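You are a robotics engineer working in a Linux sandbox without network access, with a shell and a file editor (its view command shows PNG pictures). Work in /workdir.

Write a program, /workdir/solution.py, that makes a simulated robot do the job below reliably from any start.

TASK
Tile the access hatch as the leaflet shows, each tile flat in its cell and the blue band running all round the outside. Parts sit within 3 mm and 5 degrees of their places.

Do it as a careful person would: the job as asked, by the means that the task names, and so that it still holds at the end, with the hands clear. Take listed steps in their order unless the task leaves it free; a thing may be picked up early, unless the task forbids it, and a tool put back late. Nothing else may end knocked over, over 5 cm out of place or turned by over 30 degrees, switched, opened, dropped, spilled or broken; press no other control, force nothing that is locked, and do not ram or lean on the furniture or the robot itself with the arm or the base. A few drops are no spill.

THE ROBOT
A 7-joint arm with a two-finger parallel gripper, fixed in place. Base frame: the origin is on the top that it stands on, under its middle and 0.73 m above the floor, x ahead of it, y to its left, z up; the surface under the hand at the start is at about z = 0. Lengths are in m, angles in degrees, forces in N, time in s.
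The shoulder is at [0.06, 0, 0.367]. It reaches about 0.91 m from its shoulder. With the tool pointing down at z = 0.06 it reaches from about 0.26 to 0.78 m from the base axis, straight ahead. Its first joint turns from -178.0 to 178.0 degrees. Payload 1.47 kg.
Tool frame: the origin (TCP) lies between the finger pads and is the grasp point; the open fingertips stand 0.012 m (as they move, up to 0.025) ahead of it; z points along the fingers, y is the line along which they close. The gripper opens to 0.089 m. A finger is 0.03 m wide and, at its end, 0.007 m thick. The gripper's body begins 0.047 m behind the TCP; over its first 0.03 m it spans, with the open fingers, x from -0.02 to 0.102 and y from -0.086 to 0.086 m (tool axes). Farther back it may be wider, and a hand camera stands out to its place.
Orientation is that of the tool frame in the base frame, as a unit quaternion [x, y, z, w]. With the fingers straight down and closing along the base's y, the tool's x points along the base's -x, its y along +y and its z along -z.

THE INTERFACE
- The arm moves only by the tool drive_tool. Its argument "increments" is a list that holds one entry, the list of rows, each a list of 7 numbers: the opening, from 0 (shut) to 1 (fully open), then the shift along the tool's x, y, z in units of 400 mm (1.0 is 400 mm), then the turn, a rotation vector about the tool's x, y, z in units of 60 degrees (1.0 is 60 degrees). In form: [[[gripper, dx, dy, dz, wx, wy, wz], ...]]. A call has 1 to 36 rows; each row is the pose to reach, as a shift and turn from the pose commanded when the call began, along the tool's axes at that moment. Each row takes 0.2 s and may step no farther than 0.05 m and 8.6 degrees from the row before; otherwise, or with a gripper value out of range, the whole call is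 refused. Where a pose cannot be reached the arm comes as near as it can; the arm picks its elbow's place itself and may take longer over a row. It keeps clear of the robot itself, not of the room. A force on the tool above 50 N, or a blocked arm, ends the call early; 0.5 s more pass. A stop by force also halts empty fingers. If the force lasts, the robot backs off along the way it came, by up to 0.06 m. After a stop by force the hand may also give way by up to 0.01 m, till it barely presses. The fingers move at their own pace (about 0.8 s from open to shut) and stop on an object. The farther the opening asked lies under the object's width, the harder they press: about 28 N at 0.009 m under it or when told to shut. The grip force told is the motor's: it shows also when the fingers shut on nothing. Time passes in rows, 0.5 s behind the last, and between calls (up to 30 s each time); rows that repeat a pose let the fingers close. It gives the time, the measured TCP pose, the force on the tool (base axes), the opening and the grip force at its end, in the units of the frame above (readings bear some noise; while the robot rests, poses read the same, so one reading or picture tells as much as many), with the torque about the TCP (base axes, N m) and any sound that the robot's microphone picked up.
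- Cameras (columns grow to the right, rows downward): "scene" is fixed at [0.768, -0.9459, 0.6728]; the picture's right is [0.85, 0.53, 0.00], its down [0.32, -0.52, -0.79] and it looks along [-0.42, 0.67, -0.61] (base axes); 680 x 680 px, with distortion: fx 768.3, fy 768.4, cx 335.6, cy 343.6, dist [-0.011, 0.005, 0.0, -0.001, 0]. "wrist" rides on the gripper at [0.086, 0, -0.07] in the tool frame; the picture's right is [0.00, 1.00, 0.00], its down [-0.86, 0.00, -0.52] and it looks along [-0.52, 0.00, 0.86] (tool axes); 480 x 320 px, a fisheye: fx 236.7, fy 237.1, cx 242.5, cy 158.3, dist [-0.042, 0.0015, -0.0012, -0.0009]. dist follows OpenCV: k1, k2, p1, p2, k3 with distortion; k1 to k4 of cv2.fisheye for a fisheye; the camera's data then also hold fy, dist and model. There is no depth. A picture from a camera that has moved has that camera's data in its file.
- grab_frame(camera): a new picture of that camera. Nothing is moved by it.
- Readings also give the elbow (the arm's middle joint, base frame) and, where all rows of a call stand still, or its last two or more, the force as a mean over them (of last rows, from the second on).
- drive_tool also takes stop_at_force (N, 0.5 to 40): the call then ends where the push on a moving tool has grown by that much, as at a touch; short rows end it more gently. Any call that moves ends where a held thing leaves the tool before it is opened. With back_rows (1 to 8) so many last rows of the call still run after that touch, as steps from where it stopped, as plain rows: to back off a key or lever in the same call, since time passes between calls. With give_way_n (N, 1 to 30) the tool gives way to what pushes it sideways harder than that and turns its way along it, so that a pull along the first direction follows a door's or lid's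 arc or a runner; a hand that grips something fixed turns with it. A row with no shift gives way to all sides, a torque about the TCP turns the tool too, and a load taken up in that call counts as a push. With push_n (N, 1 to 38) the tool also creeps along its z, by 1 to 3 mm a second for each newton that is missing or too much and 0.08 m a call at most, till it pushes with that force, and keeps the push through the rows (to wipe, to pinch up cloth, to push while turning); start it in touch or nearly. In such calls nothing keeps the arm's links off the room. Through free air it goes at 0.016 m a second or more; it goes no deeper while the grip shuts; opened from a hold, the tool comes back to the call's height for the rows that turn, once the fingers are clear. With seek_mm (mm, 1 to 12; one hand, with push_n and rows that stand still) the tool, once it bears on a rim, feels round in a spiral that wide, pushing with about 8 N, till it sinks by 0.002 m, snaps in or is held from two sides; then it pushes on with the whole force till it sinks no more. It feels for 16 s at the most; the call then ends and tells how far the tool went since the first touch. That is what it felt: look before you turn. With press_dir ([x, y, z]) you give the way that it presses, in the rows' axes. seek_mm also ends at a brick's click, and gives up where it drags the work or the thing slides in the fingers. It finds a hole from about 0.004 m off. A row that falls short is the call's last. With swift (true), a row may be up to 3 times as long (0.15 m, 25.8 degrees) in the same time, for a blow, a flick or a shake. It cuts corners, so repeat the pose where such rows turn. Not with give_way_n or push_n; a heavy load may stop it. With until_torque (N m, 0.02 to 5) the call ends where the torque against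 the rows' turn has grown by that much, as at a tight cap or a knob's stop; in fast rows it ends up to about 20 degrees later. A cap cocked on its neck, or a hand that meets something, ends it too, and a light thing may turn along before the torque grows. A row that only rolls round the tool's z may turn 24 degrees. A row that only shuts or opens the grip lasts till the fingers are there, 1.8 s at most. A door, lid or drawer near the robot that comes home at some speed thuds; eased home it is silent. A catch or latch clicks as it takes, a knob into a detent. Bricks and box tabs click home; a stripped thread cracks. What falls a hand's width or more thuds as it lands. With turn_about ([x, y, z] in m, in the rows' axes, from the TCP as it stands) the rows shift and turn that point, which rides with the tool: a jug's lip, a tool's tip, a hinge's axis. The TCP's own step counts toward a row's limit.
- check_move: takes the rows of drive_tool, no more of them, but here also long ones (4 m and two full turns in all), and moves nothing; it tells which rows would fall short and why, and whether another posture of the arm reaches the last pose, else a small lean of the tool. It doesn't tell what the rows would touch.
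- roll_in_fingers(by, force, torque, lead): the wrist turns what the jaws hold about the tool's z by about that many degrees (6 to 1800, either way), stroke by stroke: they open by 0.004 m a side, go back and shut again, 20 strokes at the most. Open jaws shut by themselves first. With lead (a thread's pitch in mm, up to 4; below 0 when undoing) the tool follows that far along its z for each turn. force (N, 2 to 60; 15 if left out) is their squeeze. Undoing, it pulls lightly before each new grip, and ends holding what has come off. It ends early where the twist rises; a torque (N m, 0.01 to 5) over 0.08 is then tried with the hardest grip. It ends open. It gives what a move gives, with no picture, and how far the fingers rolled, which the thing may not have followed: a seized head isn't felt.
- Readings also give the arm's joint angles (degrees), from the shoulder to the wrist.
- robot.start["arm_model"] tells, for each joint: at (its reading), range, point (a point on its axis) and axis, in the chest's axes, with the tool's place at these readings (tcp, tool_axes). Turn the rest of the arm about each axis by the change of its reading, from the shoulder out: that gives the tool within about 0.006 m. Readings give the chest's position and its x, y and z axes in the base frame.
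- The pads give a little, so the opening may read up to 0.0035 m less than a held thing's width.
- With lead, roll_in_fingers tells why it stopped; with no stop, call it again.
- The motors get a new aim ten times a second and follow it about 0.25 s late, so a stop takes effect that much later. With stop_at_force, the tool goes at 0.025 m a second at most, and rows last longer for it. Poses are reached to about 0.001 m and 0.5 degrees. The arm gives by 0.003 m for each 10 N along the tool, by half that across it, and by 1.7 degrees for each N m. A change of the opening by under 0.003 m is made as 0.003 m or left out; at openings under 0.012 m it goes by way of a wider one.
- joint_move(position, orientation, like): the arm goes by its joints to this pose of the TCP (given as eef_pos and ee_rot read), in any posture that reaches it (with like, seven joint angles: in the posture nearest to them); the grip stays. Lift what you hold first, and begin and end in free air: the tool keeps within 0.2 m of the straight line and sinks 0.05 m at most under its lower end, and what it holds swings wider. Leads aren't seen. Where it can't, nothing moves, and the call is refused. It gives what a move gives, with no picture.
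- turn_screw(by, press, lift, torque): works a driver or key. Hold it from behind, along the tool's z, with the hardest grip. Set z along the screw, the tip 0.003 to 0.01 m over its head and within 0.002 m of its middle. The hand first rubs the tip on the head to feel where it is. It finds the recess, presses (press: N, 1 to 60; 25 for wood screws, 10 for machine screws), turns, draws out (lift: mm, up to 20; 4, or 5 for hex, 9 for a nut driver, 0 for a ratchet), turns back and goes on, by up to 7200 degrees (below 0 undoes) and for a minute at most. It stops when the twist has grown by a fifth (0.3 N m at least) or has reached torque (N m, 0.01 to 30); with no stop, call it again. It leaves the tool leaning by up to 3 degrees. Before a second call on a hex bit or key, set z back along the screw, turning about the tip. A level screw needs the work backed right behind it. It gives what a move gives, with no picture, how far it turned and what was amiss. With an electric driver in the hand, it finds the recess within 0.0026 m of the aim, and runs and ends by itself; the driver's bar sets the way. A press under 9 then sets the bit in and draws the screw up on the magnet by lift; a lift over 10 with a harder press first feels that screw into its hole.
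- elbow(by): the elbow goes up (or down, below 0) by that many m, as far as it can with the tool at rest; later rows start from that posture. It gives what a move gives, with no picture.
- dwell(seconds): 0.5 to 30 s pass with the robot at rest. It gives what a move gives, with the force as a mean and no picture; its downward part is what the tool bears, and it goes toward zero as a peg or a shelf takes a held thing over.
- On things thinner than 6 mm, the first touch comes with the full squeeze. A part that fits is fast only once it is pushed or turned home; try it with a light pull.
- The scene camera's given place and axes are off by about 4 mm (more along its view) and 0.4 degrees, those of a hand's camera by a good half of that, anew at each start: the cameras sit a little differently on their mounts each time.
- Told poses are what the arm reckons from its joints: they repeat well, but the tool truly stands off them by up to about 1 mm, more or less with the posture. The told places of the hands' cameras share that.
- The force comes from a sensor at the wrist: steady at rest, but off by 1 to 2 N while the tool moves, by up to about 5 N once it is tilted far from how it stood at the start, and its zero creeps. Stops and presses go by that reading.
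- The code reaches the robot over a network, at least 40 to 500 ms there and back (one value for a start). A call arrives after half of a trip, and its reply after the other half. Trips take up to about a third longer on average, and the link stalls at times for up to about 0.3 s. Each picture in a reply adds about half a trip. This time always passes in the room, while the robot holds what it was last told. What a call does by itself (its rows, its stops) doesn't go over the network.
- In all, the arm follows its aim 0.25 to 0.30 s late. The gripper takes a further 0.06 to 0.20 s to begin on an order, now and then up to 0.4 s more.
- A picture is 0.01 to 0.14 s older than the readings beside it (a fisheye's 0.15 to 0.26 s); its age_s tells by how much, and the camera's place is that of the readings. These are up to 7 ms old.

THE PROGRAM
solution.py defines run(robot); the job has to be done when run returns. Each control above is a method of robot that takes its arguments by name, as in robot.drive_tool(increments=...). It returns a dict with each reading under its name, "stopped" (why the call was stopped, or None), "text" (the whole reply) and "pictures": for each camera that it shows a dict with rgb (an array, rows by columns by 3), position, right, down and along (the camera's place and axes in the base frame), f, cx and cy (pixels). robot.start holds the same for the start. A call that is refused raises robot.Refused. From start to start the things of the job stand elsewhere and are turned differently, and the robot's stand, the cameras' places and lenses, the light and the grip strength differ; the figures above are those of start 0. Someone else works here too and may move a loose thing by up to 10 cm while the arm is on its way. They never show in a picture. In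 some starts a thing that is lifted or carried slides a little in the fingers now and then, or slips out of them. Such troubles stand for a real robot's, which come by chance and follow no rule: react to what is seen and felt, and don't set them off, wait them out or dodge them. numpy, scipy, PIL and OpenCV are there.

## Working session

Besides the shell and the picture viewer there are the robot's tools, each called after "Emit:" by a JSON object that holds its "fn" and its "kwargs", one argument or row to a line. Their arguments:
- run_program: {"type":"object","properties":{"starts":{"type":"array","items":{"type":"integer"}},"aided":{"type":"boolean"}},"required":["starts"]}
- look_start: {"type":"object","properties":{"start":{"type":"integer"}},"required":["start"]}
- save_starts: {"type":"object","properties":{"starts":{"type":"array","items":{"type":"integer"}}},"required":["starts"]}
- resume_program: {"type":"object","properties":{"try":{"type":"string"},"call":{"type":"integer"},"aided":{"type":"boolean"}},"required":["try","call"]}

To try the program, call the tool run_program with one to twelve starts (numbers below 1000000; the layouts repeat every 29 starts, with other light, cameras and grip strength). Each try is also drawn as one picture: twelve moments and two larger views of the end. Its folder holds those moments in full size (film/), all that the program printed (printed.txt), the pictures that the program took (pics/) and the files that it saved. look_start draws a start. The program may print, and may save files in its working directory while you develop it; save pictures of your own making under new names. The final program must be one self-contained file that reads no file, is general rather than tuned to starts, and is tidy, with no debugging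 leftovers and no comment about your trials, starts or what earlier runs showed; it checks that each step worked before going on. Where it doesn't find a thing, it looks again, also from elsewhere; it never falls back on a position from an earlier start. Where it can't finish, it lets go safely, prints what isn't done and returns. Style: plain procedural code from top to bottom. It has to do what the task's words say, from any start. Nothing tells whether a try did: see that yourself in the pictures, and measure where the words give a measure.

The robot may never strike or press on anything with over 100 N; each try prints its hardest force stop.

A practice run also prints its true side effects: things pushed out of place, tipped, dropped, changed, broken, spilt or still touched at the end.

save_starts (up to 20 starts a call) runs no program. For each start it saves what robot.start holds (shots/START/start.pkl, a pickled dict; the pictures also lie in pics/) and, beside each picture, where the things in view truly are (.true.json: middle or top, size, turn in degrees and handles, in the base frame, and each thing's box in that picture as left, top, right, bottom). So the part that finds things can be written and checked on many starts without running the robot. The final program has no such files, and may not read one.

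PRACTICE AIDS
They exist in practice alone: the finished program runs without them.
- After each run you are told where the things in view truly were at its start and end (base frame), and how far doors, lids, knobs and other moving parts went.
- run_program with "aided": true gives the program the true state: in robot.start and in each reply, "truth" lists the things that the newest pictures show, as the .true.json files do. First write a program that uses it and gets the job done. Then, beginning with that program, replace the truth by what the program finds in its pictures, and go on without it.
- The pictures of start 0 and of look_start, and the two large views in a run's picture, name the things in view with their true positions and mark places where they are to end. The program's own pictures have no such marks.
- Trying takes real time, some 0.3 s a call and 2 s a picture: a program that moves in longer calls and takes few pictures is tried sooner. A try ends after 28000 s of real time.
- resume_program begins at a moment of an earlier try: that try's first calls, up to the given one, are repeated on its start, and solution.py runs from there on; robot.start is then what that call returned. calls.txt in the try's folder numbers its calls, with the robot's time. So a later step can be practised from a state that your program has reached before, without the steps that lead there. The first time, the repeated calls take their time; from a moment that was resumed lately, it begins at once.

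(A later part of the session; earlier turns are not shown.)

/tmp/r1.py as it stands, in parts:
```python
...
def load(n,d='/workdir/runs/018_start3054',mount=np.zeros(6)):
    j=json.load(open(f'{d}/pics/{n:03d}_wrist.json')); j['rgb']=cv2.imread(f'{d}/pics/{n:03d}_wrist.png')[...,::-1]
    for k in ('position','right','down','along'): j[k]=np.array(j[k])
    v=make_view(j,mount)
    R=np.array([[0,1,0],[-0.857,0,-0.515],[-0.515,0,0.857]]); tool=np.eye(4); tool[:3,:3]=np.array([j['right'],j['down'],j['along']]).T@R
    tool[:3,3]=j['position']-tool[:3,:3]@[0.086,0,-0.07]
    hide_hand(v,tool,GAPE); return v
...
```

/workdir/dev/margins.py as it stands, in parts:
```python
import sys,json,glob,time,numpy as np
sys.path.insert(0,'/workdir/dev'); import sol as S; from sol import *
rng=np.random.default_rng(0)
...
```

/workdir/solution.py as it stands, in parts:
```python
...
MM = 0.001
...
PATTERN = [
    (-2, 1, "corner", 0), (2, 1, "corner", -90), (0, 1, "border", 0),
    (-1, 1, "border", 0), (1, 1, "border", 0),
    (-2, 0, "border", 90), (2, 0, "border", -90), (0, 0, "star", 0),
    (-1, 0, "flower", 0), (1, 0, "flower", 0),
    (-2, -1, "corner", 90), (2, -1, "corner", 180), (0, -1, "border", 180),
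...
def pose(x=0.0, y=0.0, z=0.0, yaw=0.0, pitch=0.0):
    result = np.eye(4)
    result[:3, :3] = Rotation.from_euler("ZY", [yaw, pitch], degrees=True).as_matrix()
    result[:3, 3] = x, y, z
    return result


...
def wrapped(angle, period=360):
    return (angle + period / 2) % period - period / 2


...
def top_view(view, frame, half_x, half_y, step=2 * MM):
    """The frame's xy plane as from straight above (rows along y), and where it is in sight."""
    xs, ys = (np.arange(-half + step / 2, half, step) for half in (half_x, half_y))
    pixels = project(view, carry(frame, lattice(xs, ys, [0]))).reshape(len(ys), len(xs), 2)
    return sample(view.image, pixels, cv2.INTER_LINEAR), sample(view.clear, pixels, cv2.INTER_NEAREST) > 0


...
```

Emit:
{"fn": "run_program", "kwargs": {
  "starts": [4002,4003,4004,4005,5021,5022,5023,5035,6015,6016,6019,6030]
}}

```text
start 4002: the program ran to its end; ended at 778 s after 405 calls; force stops 0; side effects: none; picture: runs/020_start4002/film.png
truly, at the start (base frame, m): corner tile middle [0.354, -0.021, 0.023], turned -135.0 degrees; corner tile middle [0.286, -0.272, 0.023], turned 46.0 degrees; corner tile middle [0.537, -0.446, 0.023], turned -137.0 degrees; corner tile middle [0.597, -0.506, 0.023], turned 47.0 degrees; border tile middle [0.293, -0.081, 0.023], turned -45.0 degrees; border tile middle [0.658, -0.325, 0.023], turned 137.0 degrees; border tile middle [0.293, 0.039, 0.023], turned -132.0 degrees; border tile middle [0.718, -0.386, 0.023], turned 133.0 degrees; border tile middle [0.233, -0.021, 0.023], turned 45.0 degrees; border tile middle [0.346, -0.332, 0.023], turned 134.0 degrees; border tile middle [0.173, -0.081, 0.023], turned -137.0 degrees; border tile middle [0.658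, -0.446, 0.023], turned 137.0 degrees; flower tile middle [0.597, -0.386, 0.023], turned -137.0 degrees; flower tile middle [0.233, -0.141, 0.023], turned -135.0 degrees; star tile middle [0.407, -0.393, 0.023], turned 132.0 degrees; hatch panel middle [0.46, -0.219, 0.019], turned -45.0 degrees
truly, at the end (base frame, m): corner tile middle [0.42, -0.102, 0.024], turned -45.0 degrees; corner tile middle [0.341, -0.18, 0.024], turned 45.0 degrees; corner tile middle [0.578, -0.259, 0.024], turned -135.0 degrees; corner tile middle [0.499, -0.337, 0.024], turned 135.0 degrees; border tile middle [0.499, -0.18, 0.024], turned -45.0 degrees; border tile middle [0.537, -0.219, 0.024], turned -45.0 degrees; border tile middle [0.46, -0.141, 0.024], turned -45.0 degrees; border tile middle [0.459, -0.298, 0.024], turned 135.0 degrees; border tile middle [0.42, -0.259, 0.024], turned 135.0 degrees; border tile middle [0.381, -0.141, 0.024], turned 45.0 degrees; border tile middle [0.381, -0.22, 0.024], turned 135.0 degrees; border tile middle [0.537, -0.298, 0.024], turned -135.0 degrees; flower tile middle [0.498, -0.259, 0.024], turned -135.0 degrees; flower tile middle [0.42, -0.181, 0.024], turned -135.0 degrees; star tile middle [0.46, -0.22, 0.024], turned -134.0 degrees; tile hatch job board middle [0.414, -0.265, 0.009], turned -45.0 degrees
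Looking round again: a tile slipped out.
Looking round again: a tile slipped out.
Looking round again: a tile slipped out.
All fifteen tiles lie in their cells.

start 4003: the program ran to its end; ended at 593 s after 355 calls; force stops 0; side effects: none; picture: runs/020_start4003/film.png
truly, at the start (base frame, m): corner tile middle [0.354, -0.092, 0.023], turned -135.0 degrees; corner tile middle [0.286, -0.343, 0.023], turned 46.0 degrees; corner tile middle [0.537, -0.516, 0.023], turned -137.0 degrees; corner tile middle [0.597, -0.576, 0.023], turned 47.0 degrees; border tile middle [0.293, -0.152, 0.023], turned -45.0 degrees; border tile middle [0.658, -0.396, 0.023], turned 137.0 degrees; border tile middle [0.293, -0.032, 0.023], turned -132.0 degrees; border tile middle [0.718, -0.456, 0.023], turned 133.0 degrees; border tile middle [0.233, -0.092, 0.023], turned 45.0 degrees; border tile middle [0.346, -0.403, 0.023], turned 134.0 degrees; border tile middle [0.173, -0.152, 0.023], turned -137.0 degrees; border tile middle [0.657, -0.516, 0.023], turned 137.0 degrees; flower tile middle [0.597, -0.456, 0.023], turned -137.0 degrees; flower tile middle [0.233, -0.212, 0.023], turned -135.0 degrees; star tile middle [0.406, -0.463, 0.023], turned 132.0 degrees; tile hatch job board middle [0.414, -0.336, 0.009], turned -45.0 degrees
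truly, at the end (base frame, m): corner tile middle [0.42, -0.172, 0.024], turned -45.0 degrees; corner tile middle [0.577, -0.329, 0.024], turned -135.0 degrees; corner tile middle [0.342, -0.251, 0.024], turned 45.0 degrees; corner tile middle [0.499, -0.409, 0.024], turned 135.0 degrees; border tile middle [0.459, -0.212, 0.024], turned -45.0 degrees; border tile middle [0.38, -0.211, 0.024], turned 45.0 degrees; border tile middle [0.537, -0.29, 0.024], turned -45.0 degrees; border tile middle [0.459, -0.369, 0.024], turned 135.0 degrees; border tile middle [0.537, -0.369, 0.024], turned -135.0 degrees; border tile middle [0.498, -0.251, 0.024], turned -45.0 degrees; border tile middle [0.42, -0.33, 0.024], turned 135.0 degrees; border tile middle [0.381, -0.29, 0.024], turned 135.0 degrees; flower tile middle [0.499, -0.329, 0.024], turned -135.0 degrees; flower tile middle [0.421, -0.251, 0.024], turned -135.0 degrees; star tile middle [0.46, -0.29, 0.024], turned -135.0 degrees; tile hatch job board middle [0.414, -0.336, 0.009], turned -45.0 degrees
Looking round again: a tile slipped out.
All fifteen tiles lie in their cells.

start 4004: the program ran to its end; ended at 700 s after 354 calls; force stops 0; side effects: none; picture: runs/020_start4004/film.png
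truly, at the start (base frame, m): corner tile middle [0.389, 0.014, 0.023], turned -135.0 degrees; corner tile middle [0.322, -0.237, 0.023], turned 46.0 degrees; corner tile middle [0.573, -0.41, 0.023], turned -137.0 degrees; corner tile middle [0.633, -0.47, 0.023], turned 47.0 degrees; border tile middle [0.329, -0.046, 0.023], turned -45.0 degrees; border tile middle [0.693, -0.29, 0.023], turned 137.0 degrees; border tile middle [0.329, 0.074, 0.023], turned -132.0 degrees; border tile middle [0.753, -0.35, 0.023], turned 133.0 degrees; border tile middle [0.269, 0.014, 0.023], turned 45.0 degrees; border tile middle [0.382, -0.297, 0.023], turned 134.0 degrees; border tile middle [0.209, -0.046, 0.023], turned -137.0 degrees; border tile middle [0.693, -0.41, 0.023], turned 137.0 degrees; flower tile middle [0.633, -0.35, 0.023], turned -137.0 degrees; flower tile middle [0.269, -0.106, 0.023], turned -135.0 degrees; star tile middle [0.442, -0.357, 0.023], turned 132.0 degrees; leaflet middle [0.648, -0.031, 0.133], turned -45.0 degrees
truly, at the end (base frame, m): corner tile middle [0.378, -0.144, 0.024], turned 45.0 degrees; corner tile middle [0.456, -0.066, 0.024], turned -45.0 degrees; corner tile middle [0.613, -0.223, 0.024], turned -135.0 degrees; corner tile middle [0.534, -0.301, 0.024], turned 135.0 degrees; border tile middle [0.534, -0.144, 0.024], turned -45.0 degrees; border tile middle [0.573, -0.263, 0.024], turned -135.0 degrees; border tile middle [0.573, -0.184, 0.024], turned -45.0 degrees; border tile middle [0.494, -0.262, 0.024], turned 135.0 degrees; border tile middle [0.417, -0.105, 0.024], turned 45.0 degrees; border tile middle [0.496, -0.106, 0.024], turned -45.0 degrees; border tile middle [0.416, -0.183, 0.024], turned 135.0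 degrees; border tile middle [0.456, -0.223, 0.024], turned 135.0 degrees; flower tile middle [0.534, -0.223, 0.024], turned -135.0 degrees; flower tile middle [0.456, -0.144, 0.024], turned -135.0 degrees; star tile middle [0.495, -0.183, 0.024], turned 135.0 degrees; tile hatch job board middle [0.449, -0.23, 0.009], turned -45.0 degrees
Looking round again: a tile slipped out.
All fifteen tiles lie in their cells.

start 4005: the program ran to its end; ended at 614 s after 331 calls; force stops 0; side effects: none; picture: runs/020_start4005/film.png
truly, at the start (base frame, m): corner tile middle [0.165, 0.435, 0.023], turned -90.0 degrees; corner tile middle [0.295, 0.21, 0.023], turned 91.0 degrees; corner tile middle [0.595, 0.265, 0.023], turned -92.0 degrees; corner tile middle [0.68, 0.265, 0.023], turned 92.0 degrees; border tile middle [0.165, 0.35, 0.023], turned 0.0 degrees; border tile middle [0.595, 0.435, 0.023], turned -178.0 degrees; border tile middle [0.08, 0.435, 0.023], turned -87.0 degrees; border tile middle [0.68, 0.435, 0.023], turned 178.0 degrees; border tile middle [0.08, 0.35, 0.023], turned 90.0 degrees; border tile middle [0.38, 0.21, 0.023], turned 179.0 degrees; border tile middle [0.08, 0.265, 0.023], turned -92.0 degrees; border tile middle [0.68, 0.35, 0.023], turned -178.0 degrees; flower tile middle [0.595, 0.35, 0.023], turned -92.0 degrees; flower tile middle [0.165, 0.265, 0.023], turned -90.0 degrees; star tile middle [0.465, 0.21, 0.023], turned 178.0 degrees; hatch panel middle [0.38, 0.37, 0.019], turned 0.0 degrees
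truly, at the end (base frame, m): corner tile middle [0.491, 0.315, 0.024], turned 180.0 degrees; corner tile middle [0.269, 0.426, 0.024], turned 0.0 degrees; corner tile middle [0.491, 0.426, 0.024], turned -89.0 degrees; corner tile middle [0.269, 0.315, 0.024], turned 91.0 degrees; border tile middle [0.38, 0.426, 0.024], turned 1.0 degrees; border tile middle [0.269, 0.37, 0.024], turned 90.0 degrees; border tile middle [0.38, 0.315, 0.024], turned 180.0 degrees; border tile middle [0.436, 0.314, 0.024], turned 180.0 degrees; border tile middle [0.325, 0.426, 0.024], turned 0.0 degrees; border tile middle [0.435, 0.426, 0.024], turned 0.0 degrees; border tile middle [0.49, 0.371, 0.024], turned -90.0 degrees; border tile middle [0.325, 0.314, 0.024], turned 180.0 degrees; flower tile middle [0.435, 0.371, 0.024], turned -89.0 degrees; flower tile middle [0.325, 0.37, 0.024], turned -89.0 degrees; star tile middle [0.381, 0.371, 0.024], turned -90.0 degrees; tile hatch job board middle [0.38, 0.305, 0.009], turned 0.0 degrees
Looking round again: a tile slipped out.
All fifteen tiles lie in their cells.

start 5021: the program ran to its end; ended at 610 s after 352 calls; force stops 0; side effects: none; picture: runs/020_start5021/film.png
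truly, at the start (base frame, m): corner tile middle [0.354, -0.021, 0.023], turned -135.0 degrees; corner tile middle [0.286, -0.272, 0.023], turned 46.0 degrees; corner tile middle [0.537, -0.446, 0.023], turned -137.0 degrees; corner tile middle [0.597, -0.506, 0.023], turned 47.0 degrees; border tile middle [0.293, -0.081, 0.023], turned -45.0 degrees; border tile middle [0.658, -0.325, 0.023], turned 137.0 degrees; border tile middle [0.293, 0.039, 0.023], turned -132.0 degrees; border tile middle [0.718, -0.386, 0.023], turned 133.0 degrees; border tile middle [0.233, -0.021, 0.023], turned 45.0 degrees; border tile middle [0.346, -0.332, 0.023], turned 134.0 degrees; border tile middle [0.173, -0.081, 0.023], turned -137.0 degrees; border tile middle [0.658, -0.446, 0.023], turned 137.0 degrees; flower tile middle [0.597, -0.386, 0.023], turned -137.0 degrees; flower tile middle [0.233, -0.141, 0.023], turned -135.0 degrees; star tile middle [0.407, -0.393, 0.023], turned 132.0 degrees; leaflet middle [0.613, -0.066, 0.133], turned -45.0 degrees
truly, at the end (base frame, m): corner tile middle [0.421, -0.101, 0.024], turned -45.0 degrees; corner tile middle [0.342, -0.18, 0.024], turned 45.0 degrees; corner tile middle [0.578, -0.259, 0.024], turned -135.0 degrees; corner tile middle [0.499, -0.338, 0.024], turned 135.0 degrees; border tile middle [0.499, -0.18, 0.024], turned -45.0 degrees; border tile middle [0.382, -0.141, 0.024], turned 45.0 degrees; border tile middle [0.46, -0.141, 0.024], turned -45.0 degrees; border tile middle [0.46, -0.298, 0.024], turned 135.0 degrees; border tile middle [0.42, -0.259, 0.024], turned 135.0 degrees; border tile middle [0.538, -0.219, 0.024], turned -45.0 degrees; border tile middle [0.381, -0.219, 0.024], turned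 135.0 degrees; border tile middle [0.538, -0.298, 0.024], turned -135.0 degrees; flower tile middle [0.499, -0.258, 0.024], turned -135.0 degrees; flower tile middle [0.42, -0.18, 0.024], turned -135.0 degrees; star tile middle [0.46, -0.218, 0.024], turned -135.0 degrees; tile hatch job board middle [0.414, -0.265, 0.009], turned -45.0 degrees
Looking round again: a tile slipped out.
All fifteen tiles lie in their cells.

start 5022: the program ran to its end; ended at 625 s after 335 calls; force stops 0; side effects: none; picture: runs/020_start5022/film.png
truly, at the start (base frame, m): corner tile middle [0.354, -0.092, 0.023], turned -135.0 degrees; corner tile middle [0.286, -0.343, 0.023], turned 46.0 degrees; corner tile middle [0.537, -0.516, 0.023], turned -137.0 degrees; corner tile middle [0.598, -0.576, 0.023], turned 47.0 degrees; border tile middle [0.293, -0.152, 0.023], turned -45.0 degrees; border tile middle [0.658, -0.396, 0.023], turned 137.0 degrees; border tile middle [0.293, -0.032, 0.023], turned -132.0 degrees; border tile middle [0.718, -0.456, 0.023], turned 133.0 degrees; border tile middle [0.233, -0.092, 0.023], turned 45.0 degrees; border tile middle [0.346, -0.403, 0.023], turned 134.0 degrees; border tile middle [0.173, -0.152, 0.023], turned -137.0 degrees; border tile middle [0.658, -0.516, 0.023], turned 137.0 degrees; flower tile middle [0.598, -0.456, 0.023], turned -137.0 degrees; flower tile middle [0.233, -0.212, 0.023], turned -135.0 degrees; star tile middle [0.407, -0.463, 0.023], turned 132.0 degrees; tile hatch job board middle [0.414, -0.336, 0.009], turned -45.0 degrees
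truly, at the end (base frame, m): corner tile middle [0.421, -0.172, 0.024], turned -45.0 degrees; corner tile middle [0.577, -0.33, 0.024], turned -134.0 degrees; corner tile middle [0.342, -0.25, 0.024], turned 45.0 degrees; corner tile middle [0.499, -0.408, 0.024], turned 135.0 degrees; border tile middle [0.499, -0.251, 0.024], turned -45.0 degrees; border tile middle [0.381, -0.211, 0.024], turned 45.0 degrees; border tile middle [0.46, -0.211, 0.024], turned -45.0 degrees; border tile middle [0.459, -0.368, 0.024], turned 135.0 degrees; border tile middle [0.539, -0.368, 0.024], turned -135.0 degrees; border tile middle [0.538, -0.29, 0.024], turned -45.0 degrees; border tile middle [0.42, -0.329, 0.024], turned 135.0 degrees; border tile middle [0.381, -0.29, 0.024], turned 135.0 degrees; flower tile middle [0.5, -0.329, 0.024], turned -135.0 degrees; flower tile middle [0.421, -0.25, 0.024], turned -135.0 degrees; star tile middle [0.46, -0.29, 0.024], turned -135.0 degrees; tile hatch job board middle [0.414, -0.336, 0.009], turned -45.0 degrees
All fifteen tiles lie in their cells.

start 5023: the program ran to its end; ended at 594 s after 336 calls; force stops 0; side effects: none; picture: runs/020_start5023/film.png
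truly, at the start (base frame, m): corner tile middle [0.389, 0.014, 0.023], turned -135.0 degrees; corner tile middle [0.322, -0.237, 0.023], turned 46.0 degrees; corner tile middle [0.573, -0.41, 0.023], turned -137.0 degrees; corner tile middle [0.633, -0.47, 0.023], turned 47.0 degrees; border tile middle [0.329, -0.046, 0.023], turned -45.0 degrees; border tile middle [0.693, -0.29, 0.023], turned 137.0 degrees; border tile middle [0.329, 0.074, 0.023], turned -132.0 degrees; border tile middle [0.753, -0.35, 0.023], turned 133.0 degrees; border tile middle [0.269, 0.014, 0.023], turned 45.0 degrees; border tile middle [0.382, -0.297, 0.023], turned 134.0 degrees; border tile middle [0.209, -0.046, 0.023], turned -137.0 degrees; border tile middle [0.693, -0.41, 0.023], turned 137.0 degrees; flower tile middle [0.633, -0.35, 0.023], turned -137.0 degrees; flower tile middle [0.269, -0.106, 0.023], turned -135.0 degrees; star tile middle [0.442, -0.357, 0.023], turned 132.0 degrees; leaflet middle [0.648, -0.031, 0.133], turned -45.0 degrees
truly, at the end (base frame, m): corner tile middle [0.377, -0.145, 0.024], turned 45.0 degrees; corner tile middle [0.456, -0.066, 0.024], turned -45.0 degrees; corner tile middle [0.613, -0.223, 0.024], turned -135.0 degrees; corner tile middle [0.535, -0.302, 0.024], turned 135.0 degrees; border tile middle [0.534, -0.144, 0.024], turned -45.0 degrees; border tile middle [0.574, -0.263, 0.024], turned -135.0 degrees; border tile middle [0.573, -0.184, 0.024], turned -45.0 degrees; border tile middle [0.495, -0.262, 0.024], turned 135.0 degrees; border tile middle [0.417, -0.106, 0.024], turned 45.0 degrees; border tile middle [0.495, -0.106, 0.024], turned -45.0 degrees; border tile middle [0.417, -0.184, 0.024], turned 135.0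 degrees; border tile middle [0.457, -0.223, 0.024], turned 135.0 degrees; flower tile middle [0.535, -0.224, 0.024], turned -135.0 degrees; flower tile middle [0.456, -0.145, 0.024], turned -135.0 degrees; star tile middle [0.495, -0.184, 0.024], turned -135.0 degrees; tile hatch job board middle [0.449, -0.23, 0.009], turned -45.0 degrees
All fifteen tiles lie in their cells.

start 5035: the program ran to its end; ended at 664 s after 373 calls; force stops 0; side effects: none; picture: runs/020_start5035/film.png
truly, at the start (base frame, m): corner tile middle [0.165, 0.435, 0.023], turned -90.0 degrees; corner tile middle [0.295, 0.21, 0.023], turned 91.0 degrees; corner tile middle [0.595, 0.265, 0.023], turned -92.0 degrees; corner tile middle [0.68, 0.265, 0.023], turned 92.0 degrees; border tile middle [0.165, 0.35, 0.023], turned 0.0 degrees; border tile middle [0.595, 0.435, 0.023], turned -178.0 degrees; border tile middle [0.08, 0.435, 0.023], turned -87.0 degrees; border tile middle [0.68, 0.435, 0.023], turned 178.0 degrees; border tile middle [0.08, 0.35, 0.023], turned 90.0 degrees; border tile middle [0.38, 0.21, 0.023], turned 179.0 degrees; border tile middle [0.08, 0.265, 0.023], turned -92.0 degrees; border tile middle [0.68, 0.35, 0.023], turned -178.0 degrees; flower tile middle [0.595, 0.35, 0.023], turned -92.0 degrees; flower tile middle [0.165, 0.265, 0.023], turned -90.0 degrees; star tile middle [0.465, 0.21, 0.023], turned 178.0 degrees; hatch panel middle [0.38, 0.37, 0.019], turned 0.0 degrees
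truly, at the end (base frame, m): corner tile middle [0.49, 0.314, 0.024], turned -180.0 degrees; corner tile middle [0.269, 0.426, 0.024], turned 0.0 degrees; corner tile middle [0.491, 0.426, 0.024], turned -90.0 degrees; corner tile middle [0.269, 0.315, 0.024], turned 90.0 degrees; border tile middle [0.38, 0.426, 0.024], turned 0.0 degrees; border tile middle [0.269, 0.37, 0.024], turned 90.0 degrees; border tile middle [0.38, 0.315, 0.024], turned -180.0 degrees; border tile middle [0.435, 0.315, 0.024], turned -180.0 degrees; border tile middle [0.324, 0.426, 0.024], turned 0.0 degrees; border tile middle [0.436, 0.426, 0.024], turned 0.0 degrees; border tile middle [0.491, 0.37, 0.024], turned -90.0 degrees; border tile middle [0.325, 0.314, 0.024], turned -180.0 degrees; flower tile middle [0.435, 0.371, 0.024], turned -90.0 degrees; flower tile middle [0.324, 0.37, 0.024], turned -90.0 degrees; star tile middle [0.379, 0.371, 0.024], turned -90.0 degrees; tile hatch job board middle [0.38, 0.305, 0.009], turned 0.0 degrees
Looking round again: a tile slipped out.
Looking round again: a tile slipped out.
All fifteen tiles lie in their cells.

start 6015: the program ran to its end; ended at 537 s after 324 calls; force stops 0; side effects: none; picture: runs/020_start6015/film.png
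truly, at the start (base frame, m): corner tile middle [0.354, -0.021, 0.023], turned -135.0 degrees; corner tile middle [0.286, -0.272, 0.023], turned 46.0 degrees; corner tile middle [0.537, -0.446, 0.023], turned -137.0 degrees; corner tile middle [0.597, -0.506, 0.023], turned 47.0 degrees; border tile middle [0.293, -0.081, 0.023], turned -45.0 degrees; border tile middle [0.658, -0.325, 0.023], turned 137.0 degrees; border tile middle [0.293, 0.039, 0.023], turned -132.0 degrees; border tile middle [0.718, -0.386, 0.023], turned 133.0 degrees; border tile middle [0.233, -0.021, 0.023], turned 45.0 degrees; border tile middle [0.346, -0.332, 0.023], turned 134.0 degrees; border tile middle [0.173, -0.081, 0.023], turned -137.0 degrees; border tile middle [0.658, -0.446, 0.023], turned 137.0 degrees; flower tile middle [0.597, -0.386, 0.023], turned -137.0 degrees; flower tile middle [0.233, -0.141, 0.023], turned -135.0 degrees; star tile middle [0.407, -0.393, 0.023], turned 132.0 degrees; leaflet middle [0.613, -0.066, 0.133], turned -45.0 degrees
truly, at the end (base frame, m): corner tile middle [0.42, -0.101, 0.024], turned -45.0 degrees; corner tile middle [0.342, -0.18, 0.024], turned 45.0 degrees; corner tile middle [0.577, -0.26, 0.024], turned -135.0 degrees; corner tile middle [0.499, -0.337, 0.024], turned 135.0 degrees; border tile middle [0.499, -0.18, 0.024], turned -45.0 degrees; border tile middle [0.381, -0.14, 0.024], turned 45.0 degrees; border tile middle [0.46, -0.141, 0.024], turned -45.0 degrees; border tile middle [0.38, -0.219, 0.024], turned 135.0 degrees; border tile middle [0.42, -0.258, 0.024], turned 135.0 degrees; border tile middle [0.538, -0.22, 0.024], turned -45.0 degrees; border tile middle [0.459, -0.298, 0.024], turned 135.0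 degrees; border tile middle [0.538, -0.298, 0.024], turned -135.0 degrees; flower tile middle [0.499, -0.258, 0.024], turned -135.0 degrees; flower tile middle [0.42, -0.18, 0.024], turned -135.0 degrees; star tile middle [0.46, -0.219, 0.024], turned -135.0 degrees; tile hatch job board middle [0.414, -0.265, 0.009], turned -45.0 degrees
All fifteen tiles lie in their cells.

start 6016: the program ran to its end; ended at 663 s after 369 calls; force stops 0; side effects: none; picture: runs/020_start6016/film.png
truly, at the start (base frame, m): corner tile middle [0.354, -0.092, 0.023], turned -135.0 degrees; corner tile middle [0.286, -0.343, 0.023], turned 46.0 degrees; corner tile middle [0.537, -0.516, 0.023], turned -137.0 degrees; corner tile middle [0.597, -0.576, 0.023], turned 47.0 degrees; border tile middle [0.293, -0.152, 0.023], turned -45.0 degrees; border tile middle [0.658, -0.396, 0.023], turned 137.0 degrees; border tile middle [0.293, -0.032, 0.023], turned -132.0 degrees; border tile middle [0.718, -0.456, 0.023], turned 133.0 degrees; border tile middle [0.233, -0.092, 0.023], turned 45.0 degrees; border tile middle [0.346, -0.403, 0.023], turned 134.0 degrees; border tile middle [0.173, -0.152, 0.023], turned -137.0 degrees; border tile middle [0.657, -0.516, 0.023], turned 137.0 degrees; flower tile middle [0.597, -0.456, 0.023], turned -137.0 degrees; flower tile middle [0.233, -0.212, 0.023], turned -135.0 degrees; star tile middle [0.406, -0.463, 0.023], turned 132.0 degrees; leaflet middle [0.613, -0.137, 0.133], turned -45.0 degrees
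truly, at the end (base frame, m): corner tile middle [0.42, -0.172, 0.024], turned -45.0 degrees; corner tile middle [0.577, -0.33, 0.024], turned -135.0 degrees; corner tile middle [0.342, -0.251, 0.024], turned 45.0 degrees; corner tile middle [0.498, -0.409, 0.024], turned 135.0 degrees; border tile middle [0.499, -0.25, 0.024], turned -45.0 degrees; border tile middle [0.381, -0.212, 0.024], turned 45.0 degrees; border tile middle [0.46, -0.211, 0.024], turned -45.0 degrees; border tile middle [0.46, -0.368, 0.024], turned 135.0 degrees; border tile middle [0.538, -0.368, 0.024], turned -135.0 degrees; border tile middle [0.538, -0.291, 0.024], turned -45.0 degrees; border tile middle [0.42, -0.33, 0.024], turned 135.0 degrees; border tile middle [0.381, -0.29, 0.024], turned 135.0 degrees; flower tile middle [0.499, -0.33, 0.024], turned -135.0 degrees; flower tile middle [0.421, -0.251, 0.024], turned -135.0 degrees; star tile middle [0.459, -0.29, 0.024], turned -135.0 degrees; tile hatch job board middle [0.414, -0.336, 0.009], turned -45.0 degrees
Looking round again: a tile slipped out.
All fifteen tiles lie in their cells.

start 6019: the program ran to its end; ended at 699 s after 368 calls; force stops 0; side effects: none; picture: runs/020_start6019/film.png
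truly, at the start (base frame, m): corner tile middle [0.389, 0.014, 0.023], turned -135.0 degrees; corner tile middle [0.322, -0.237, 0.023], turned 46.0 degrees; corner tile middle [0.573, -0.41, 0.023], turned -137.0 degrees; corner tile middle [0.633, -0.47, 0.023], turned 47.0 degrees; border tile middle [0.329, -0.046, 0.023], turned -45.0 degrees; border tile middle [0.693, -0.29, 0.023], turned 137.0 degrees; border tile middle [0.329, 0.074, 0.023], turned -132.0 degrees; border tile middle [0.753, -0.35, 0.023], turned 133.0 degrees; border tile middle [0.269, 0.014, 0.023], turned 45.0 degrees; border tile middle [0.382, -0.297, 0.023], turned 134.0 degrees; border tile middle [0.209, -0.046, 0.023], turned -137.0 degrees; border tile middle [0.693, -0.41, 0.023], turned 137.0 degrees; flower tile middle [0.633, -0.35, 0.023], turned -137.0 degrees; flower tile middle [0.269, -0.106, 0.023], turned -135.0 degrees; star tile middle [0.442, -0.357, 0.023], turned 132.0 degrees; leaflet middle [0.648, -0.031, 0.133], turned -45.0 degrees
truly, at the end (base frame, m): corner tile middle [0.378, -0.145, 0.024], turned 45.0 degrees; corner tile middle [0.455, -0.067, 0.024], turned -45.0 degrees; corner tile middle [0.613, -0.224, 0.024], turned -135.0 degrees; corner tile middle [0.534, -0.302, 0.024], turned 135.0 degrees; border tile middle [0.534, -0.145, 0.024], turned -45.0 degrees; border tile middle [0.573, -0.263, 0.024], turned -135.0 degrees; border tile middle [0.573, -0.184, 0.024], turned -45.0 degrees; border tile middle [0.495, -0.262, 0.024], turned 135.0 degrees; border tile middle [0.416, -0.106, 0.024], turned 45.0 degrees; border tile middle [0.495, -0.106, 0.024], turned -45.0 degrees; border tile middle [0.416, -0.184, 0.024], turned 135.0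 degrees; border tile middle [0.456, -0.223, 0.024], turned 135.0 degrees; flower tile middle [0.534, -0.223, 0.024], turned -135.0 degrees; flower tile middle [0.456, -0.145, 0.024], turned -136.0 degrees; star tile middle [0.495, -0.184, 0.024], turned -135.0 degrees; tile hatch job board middle [0.449, -0.23, 0.009], turned -45.0 degrees
Looking round again: a tile slipped out.
All fifteen tiles lie in their cells.

start 6030: the program ran to its end; ended at 639 s after 342 calls; force stops 0; side effects: none; picture: runs/020_start6030/film.png
truly, at the start (base frame, m): corner tile middle [0.165, 0.435, 0.023], turned -90.0 degrees; corner tile middle [0.295, 0.21, 0.023], turned 91.0 degrees; corner tile middle [0.595, 0.265, 0.023], turned -92.0 degrees; corner tile middle [0.68, 0.265, 0.023], turned 92.0 degrees; border tile middle [0.165, 0.35, 0.023], turned 0.0 degrees; border tile middle [0.595, 0.435, 0.023], turned -178.0 degrees; border tile middle [0.08, 0.435, 0.023], turned -87.0 degrees; border tile middle [0.68, 0.435, 0.023], turned 178.0 degrees; border tile middle [0.08, 0.35, 0.023], turned 90.0 degrees; border tile middle [0.38, 0.21, 0.023], turned 179.0 degrees; border tile middle [0.08, 0.265, 0.023], turned -92.0 degrees; border tile middle [0.68, 0.35, 0.023], turned -178.0 degrees; flower tile middle [0.595, 0.35, 0.023], turned -92.0 degrees; flower tile middle [0.165, 0.265, 0.023], turned -90.0 degrees; star tile middle [0.465, 0.21, 0.023], turned 178.0 degrees; hatch panel middle [0.38, 0.37, 0.019], turned 0.0 degrees
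truly, at the end (base frame, m): corner tile middle [0.491, 0.314, 0.024], turned -180.0 degrees; corner tile middle [0.269, 0.426, 0.024], turned 0.0 degrees; corner tile middle [0.492, 0.426, 0.024], turned -90.0 degrees; corner tile middle [0.269, 0.314, 0.024], turned 90.0 degrees; border tile middle [0.38, 0.426, 0.024], turned 0.0 degrees; border tile middle [0.269, 0.369, 0.024], turned 90.0 degrees; border tile middle [0.38, 0.314, 0.024], turned -180.0 degrees; border tile middle [0.435, 0.314, 0.024], turned 180.0 degrees; border tile middle [0.325, 0.426, 0.024], turned 0.0 degrees; border tile middle [0.435, 0.426, 0.024], turned 0.0 degrees; border tile middle [0.491, 0.37, 0.024], turned -90.0 degrees; border tile middle [0.325, 0.314, 0.024], turned -180.0 degrees; flower tile middle [0.436, 0.37, 0.024], turned -90.0 degrees; flower tile middle [0.325, 0.37, 0.024], turned -180.0 degrees; star tile middle [0.38, 0.371, 0.024], turned -90.0 degrees; tile hatch job board middle [0.38, 0.305, 0.009], turned 0.0 degrees
Looking round again: a tile slipped out.
All fifteen tiles lie in their cells.
```

```bash
cd /workdir; md5sum solution.py runs/020_start*/solution.py | cut -c1-32 | uniq -c; grep -c "slipped" runs/020_start*/printed.txt; cat > /tmp/chk.py <<'E'
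import numpy as np
H=dict(A=(459.6,-219.2,-45),B=(459.6,-289.9,-45),C=(495.0,-183.8,-45),D=(380,370,0))
# true end poses as reported: 4 corners, 8 borders, 2 flowers, star (x, y in mm, turn); every z was 0.024
R={4002:('A','420 -102 -45 341 -180 45 578 -259 -135 499 -337 135 499 -180 -45 537 -219 -45 460 -141 -45 459 -298 135 420 -259 135 381 -141 45 381 -220 135 537 -298 -135 498 -259 -135 420 -181 -135 460 -220 -134'),
4003:('B','420 -172 -45 577 -329 -135 342 -251 45 499 -409 135 459 -212 -45 380 -211 45 537 -290 -45 459 -369 135 537 -369 -135 498 -251 -45 420 -330 135 381 -290 135 499 -329 -135 421 -251 -135 460 -290 -135'),
4004:('C','378 -144 45 456 -66 -45 613 -223 -135 534 -301 135 534 -144 -45 573 -263 -135 573 -184 -45 494 -262 135 417 -105 45 496 -106 -45 416 -183 135 456 -223 135 534 -223 -135 456 -144 -135 495 -183 135'),
4005:('D','491 315 180 269 426 0 491 426 -89 269 315 91 380 426 1 269 370 90 380 315 180 436 314 180 325 426 0 435 426 0 490 371 -90 325 314 180 435 371 -89 325 370 -89 381 371 -90'),
5021:('A','421 -101 -45 342 -180 45 578 -259 -135 499 -338 135 499 -180 -45 382 -141 45 460 -141 -45 460 -298 135 420 -259 135 538 -219 -45 381 -219 135 538 -298 -135 499 -258 -135 420 -180 -135 460 -218 -135'),
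5022:('B','421 -172 -45 577 -330 -134 342 -250 45 499 -408 135 499 -251 -45 381 -211 45 460 -211 -45 459 -368 135 539 -368 -135 538 -290 -45 420 -329 135 381 -290 135 500 -329 -135 421 -250 -135 460 -290 -135'),
5023:('C','377 -145 45 456 -66 -45 613 -223 -135 535 -302 135 534 -144 -45 574 -263 -135 573 -184 -45 495 -262 135 417 -106 45 495 -106 -45 417 -184 135 457 -223 135 535 -224 -135 456 -145 -135 495 -184 -135'),
5035:('D','490 314 -180 269 426 0 491 426 -90 269 315 90 380 426 0 269 370 90 380 315 -180 435 315 -180 324 426 0 436 426 0 491 370 -90 325 314 -180 435 371 -90 324 370 -90 379 371 -90'),
6015:('A','420 -101 -45 342 -180 45 577 -260 -135 499 -337 135 499 -180 -45 381 -140 45 460 -141 -45 380 -219 135 420 -258 135 538 -220 -45 459 -298 135 538 -298 -135 499 -258 -135 420 -180 -135 460 -219 -135'),
6016:('B','420 -172 -45 577 -330 -135 342 -251 45 498 -409 135 499 -250 -45 381 -212 45 460 -211 -45 460 -368 135 538 -368 -135 538 -291 -45 420 -330 135 381 -290 135 499 -330 -135 421 -251 -135 459 -290 -135'),
6019:('C','378 -145 45 455 -67 -45 613 -224 -135 534 -302 135 534 -145 -45 573 -263 -135 573 -184 -45 495 -262 135 416 -106 45 495 -106 -45 416 -184 135 456 -223 135 534 -223 -135 456 -145 -136 495 -184 -135'),
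6030:('D','491 314 -180 269 426 0 492 426 -90 269 314 90 380 426 0 269 369 90 380 314 -180 435 314 180 325 426 0 435 426 0 491 370 -90 325 314 -180 436 370 -90 325 370 -180 380 371 -90')}
import sys; sys.path.insert(0,'/workdir/dev'); from sol import PATTERN,wrapped
want={(c,r):(k,t) for c,r,k,t in PATTERN}; kinds=['corner']*4+['border']*8+['flower']*2+['star']
for s,(l,t) in R.items():
    a=np.array(t.split(),float).reshape(15,3); x,y,h=H[l]; c,n=np.cos(np.radians(h)),np.sin(np.radians(h))
    p=(a[:,:2]-[x,y])@np.array([[c,-n],[n,c]]); cell=np.round(p/55.2).astype(int); ok=len({*map(tuple,cell)})==15
    dt=[]
    for k,ce,tt in zip(kinds,cell,a[:,2]):
        kk,w=want[tuple(ce)]; ok&=kk==k; dt.append(abs(wrapped(tt-h-w,360 if k in('corner','border') else 90)))
    print(s,'kinds ok',ok,'worst shift %.1f mm, turn %.0f deg'%(np.linalg.norm(p-cell*55.2,axis=1).max(),max(dt)))
E
python /tmp/chk.py; python - <<'E'
import sys,glob,cv2,numpy as np
sys.path[:0]=['/tmp','/workdir/dev']; from r1 import *
H=[(0.4596,-0.2192,-45),(0.4596,-0.2899,-45),(0.495,-0.1838,-45),(0.38,0.37,0)]
ims=[]
for i,d in enumerate(sorted(glob.glob('/workdir/runs/020_start*'))):
    n=int(sorted(glob.glob(d+'/pics/*wrist.png'))[-1].split('/')[-1][:3]); v=load(n,d); h=H[i%4]
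    im=top_view(v,pose(h[0],h[1],0.029,h[2]),0.16,0.105,MM)[0][::-1,:,::-1].astype(np.uint8).copy()
    cv2.putText(im,d[-4:],(3,14),0,0.5,(0,0,0),2); ims.append(im)
cv2.imwrite('/tmp/ends.png',np.vstack([np.hstack(ims[k:k+4]) for k in (0,4,8)]))
E
```

```text
     13 9a758d425f8225113ef0dbff4dbdd427
runs/020_start4002/printed.txt:3
runs/020_start4003/printed.txt:1
runs/020_start4004/printed.txt:1
runs/020_start4005/printed.txt:1
runs/020_start5021/printed.txt:1
runs/020_start5022/printed.txt:0
runs/020_start5023/printed.txt:0
runs/020_start5035/printed.txt:2
runs/020_start6015/printed.txt:0
runs/020_start6016/printed.txt:1
runs/020_start6019/printed.txt:1
runs/020_start6030/printed.txt:1
4002 kinds ok True worst shift 1.5 mm, turn 1 deg
4003 kinds ok True worst shift 2.0 mm, turn 0 deg
4004 kinds ok True worst shift 1.2 mm, turn 0 deg
4005 kinds ok True worst shift 1.4 mm, turn 1 deg
5021 kinds ok True worst shift 1.7 mm, turn 0 deg
5022 kinds ok True worst shift 1.4 mm, turn 1 deg
5023 kinds ok True worst shift 1.5 mm, turn 0 deg
5035 kinds ok True worst shift 1.4 mm, turn 0 deg
6015 kinds ok True worst shift 1.8 mm, turn 0 deg
6016 kinds ok True worst shift 2.1 mm, turn 0 deg
6019 kinds ok True worst shift 1.5 mm, turn 1 deg
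6030 kinds ok True worst shift 1.8 mm, turn 0 deg
```

View /tmp/ends.png

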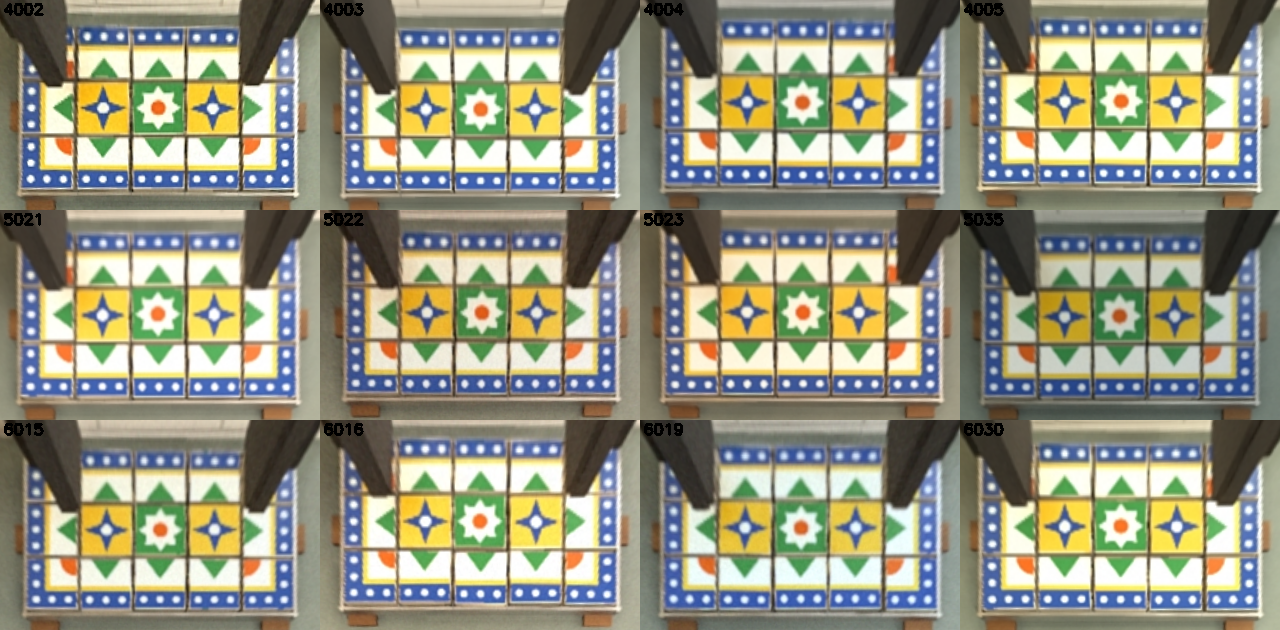

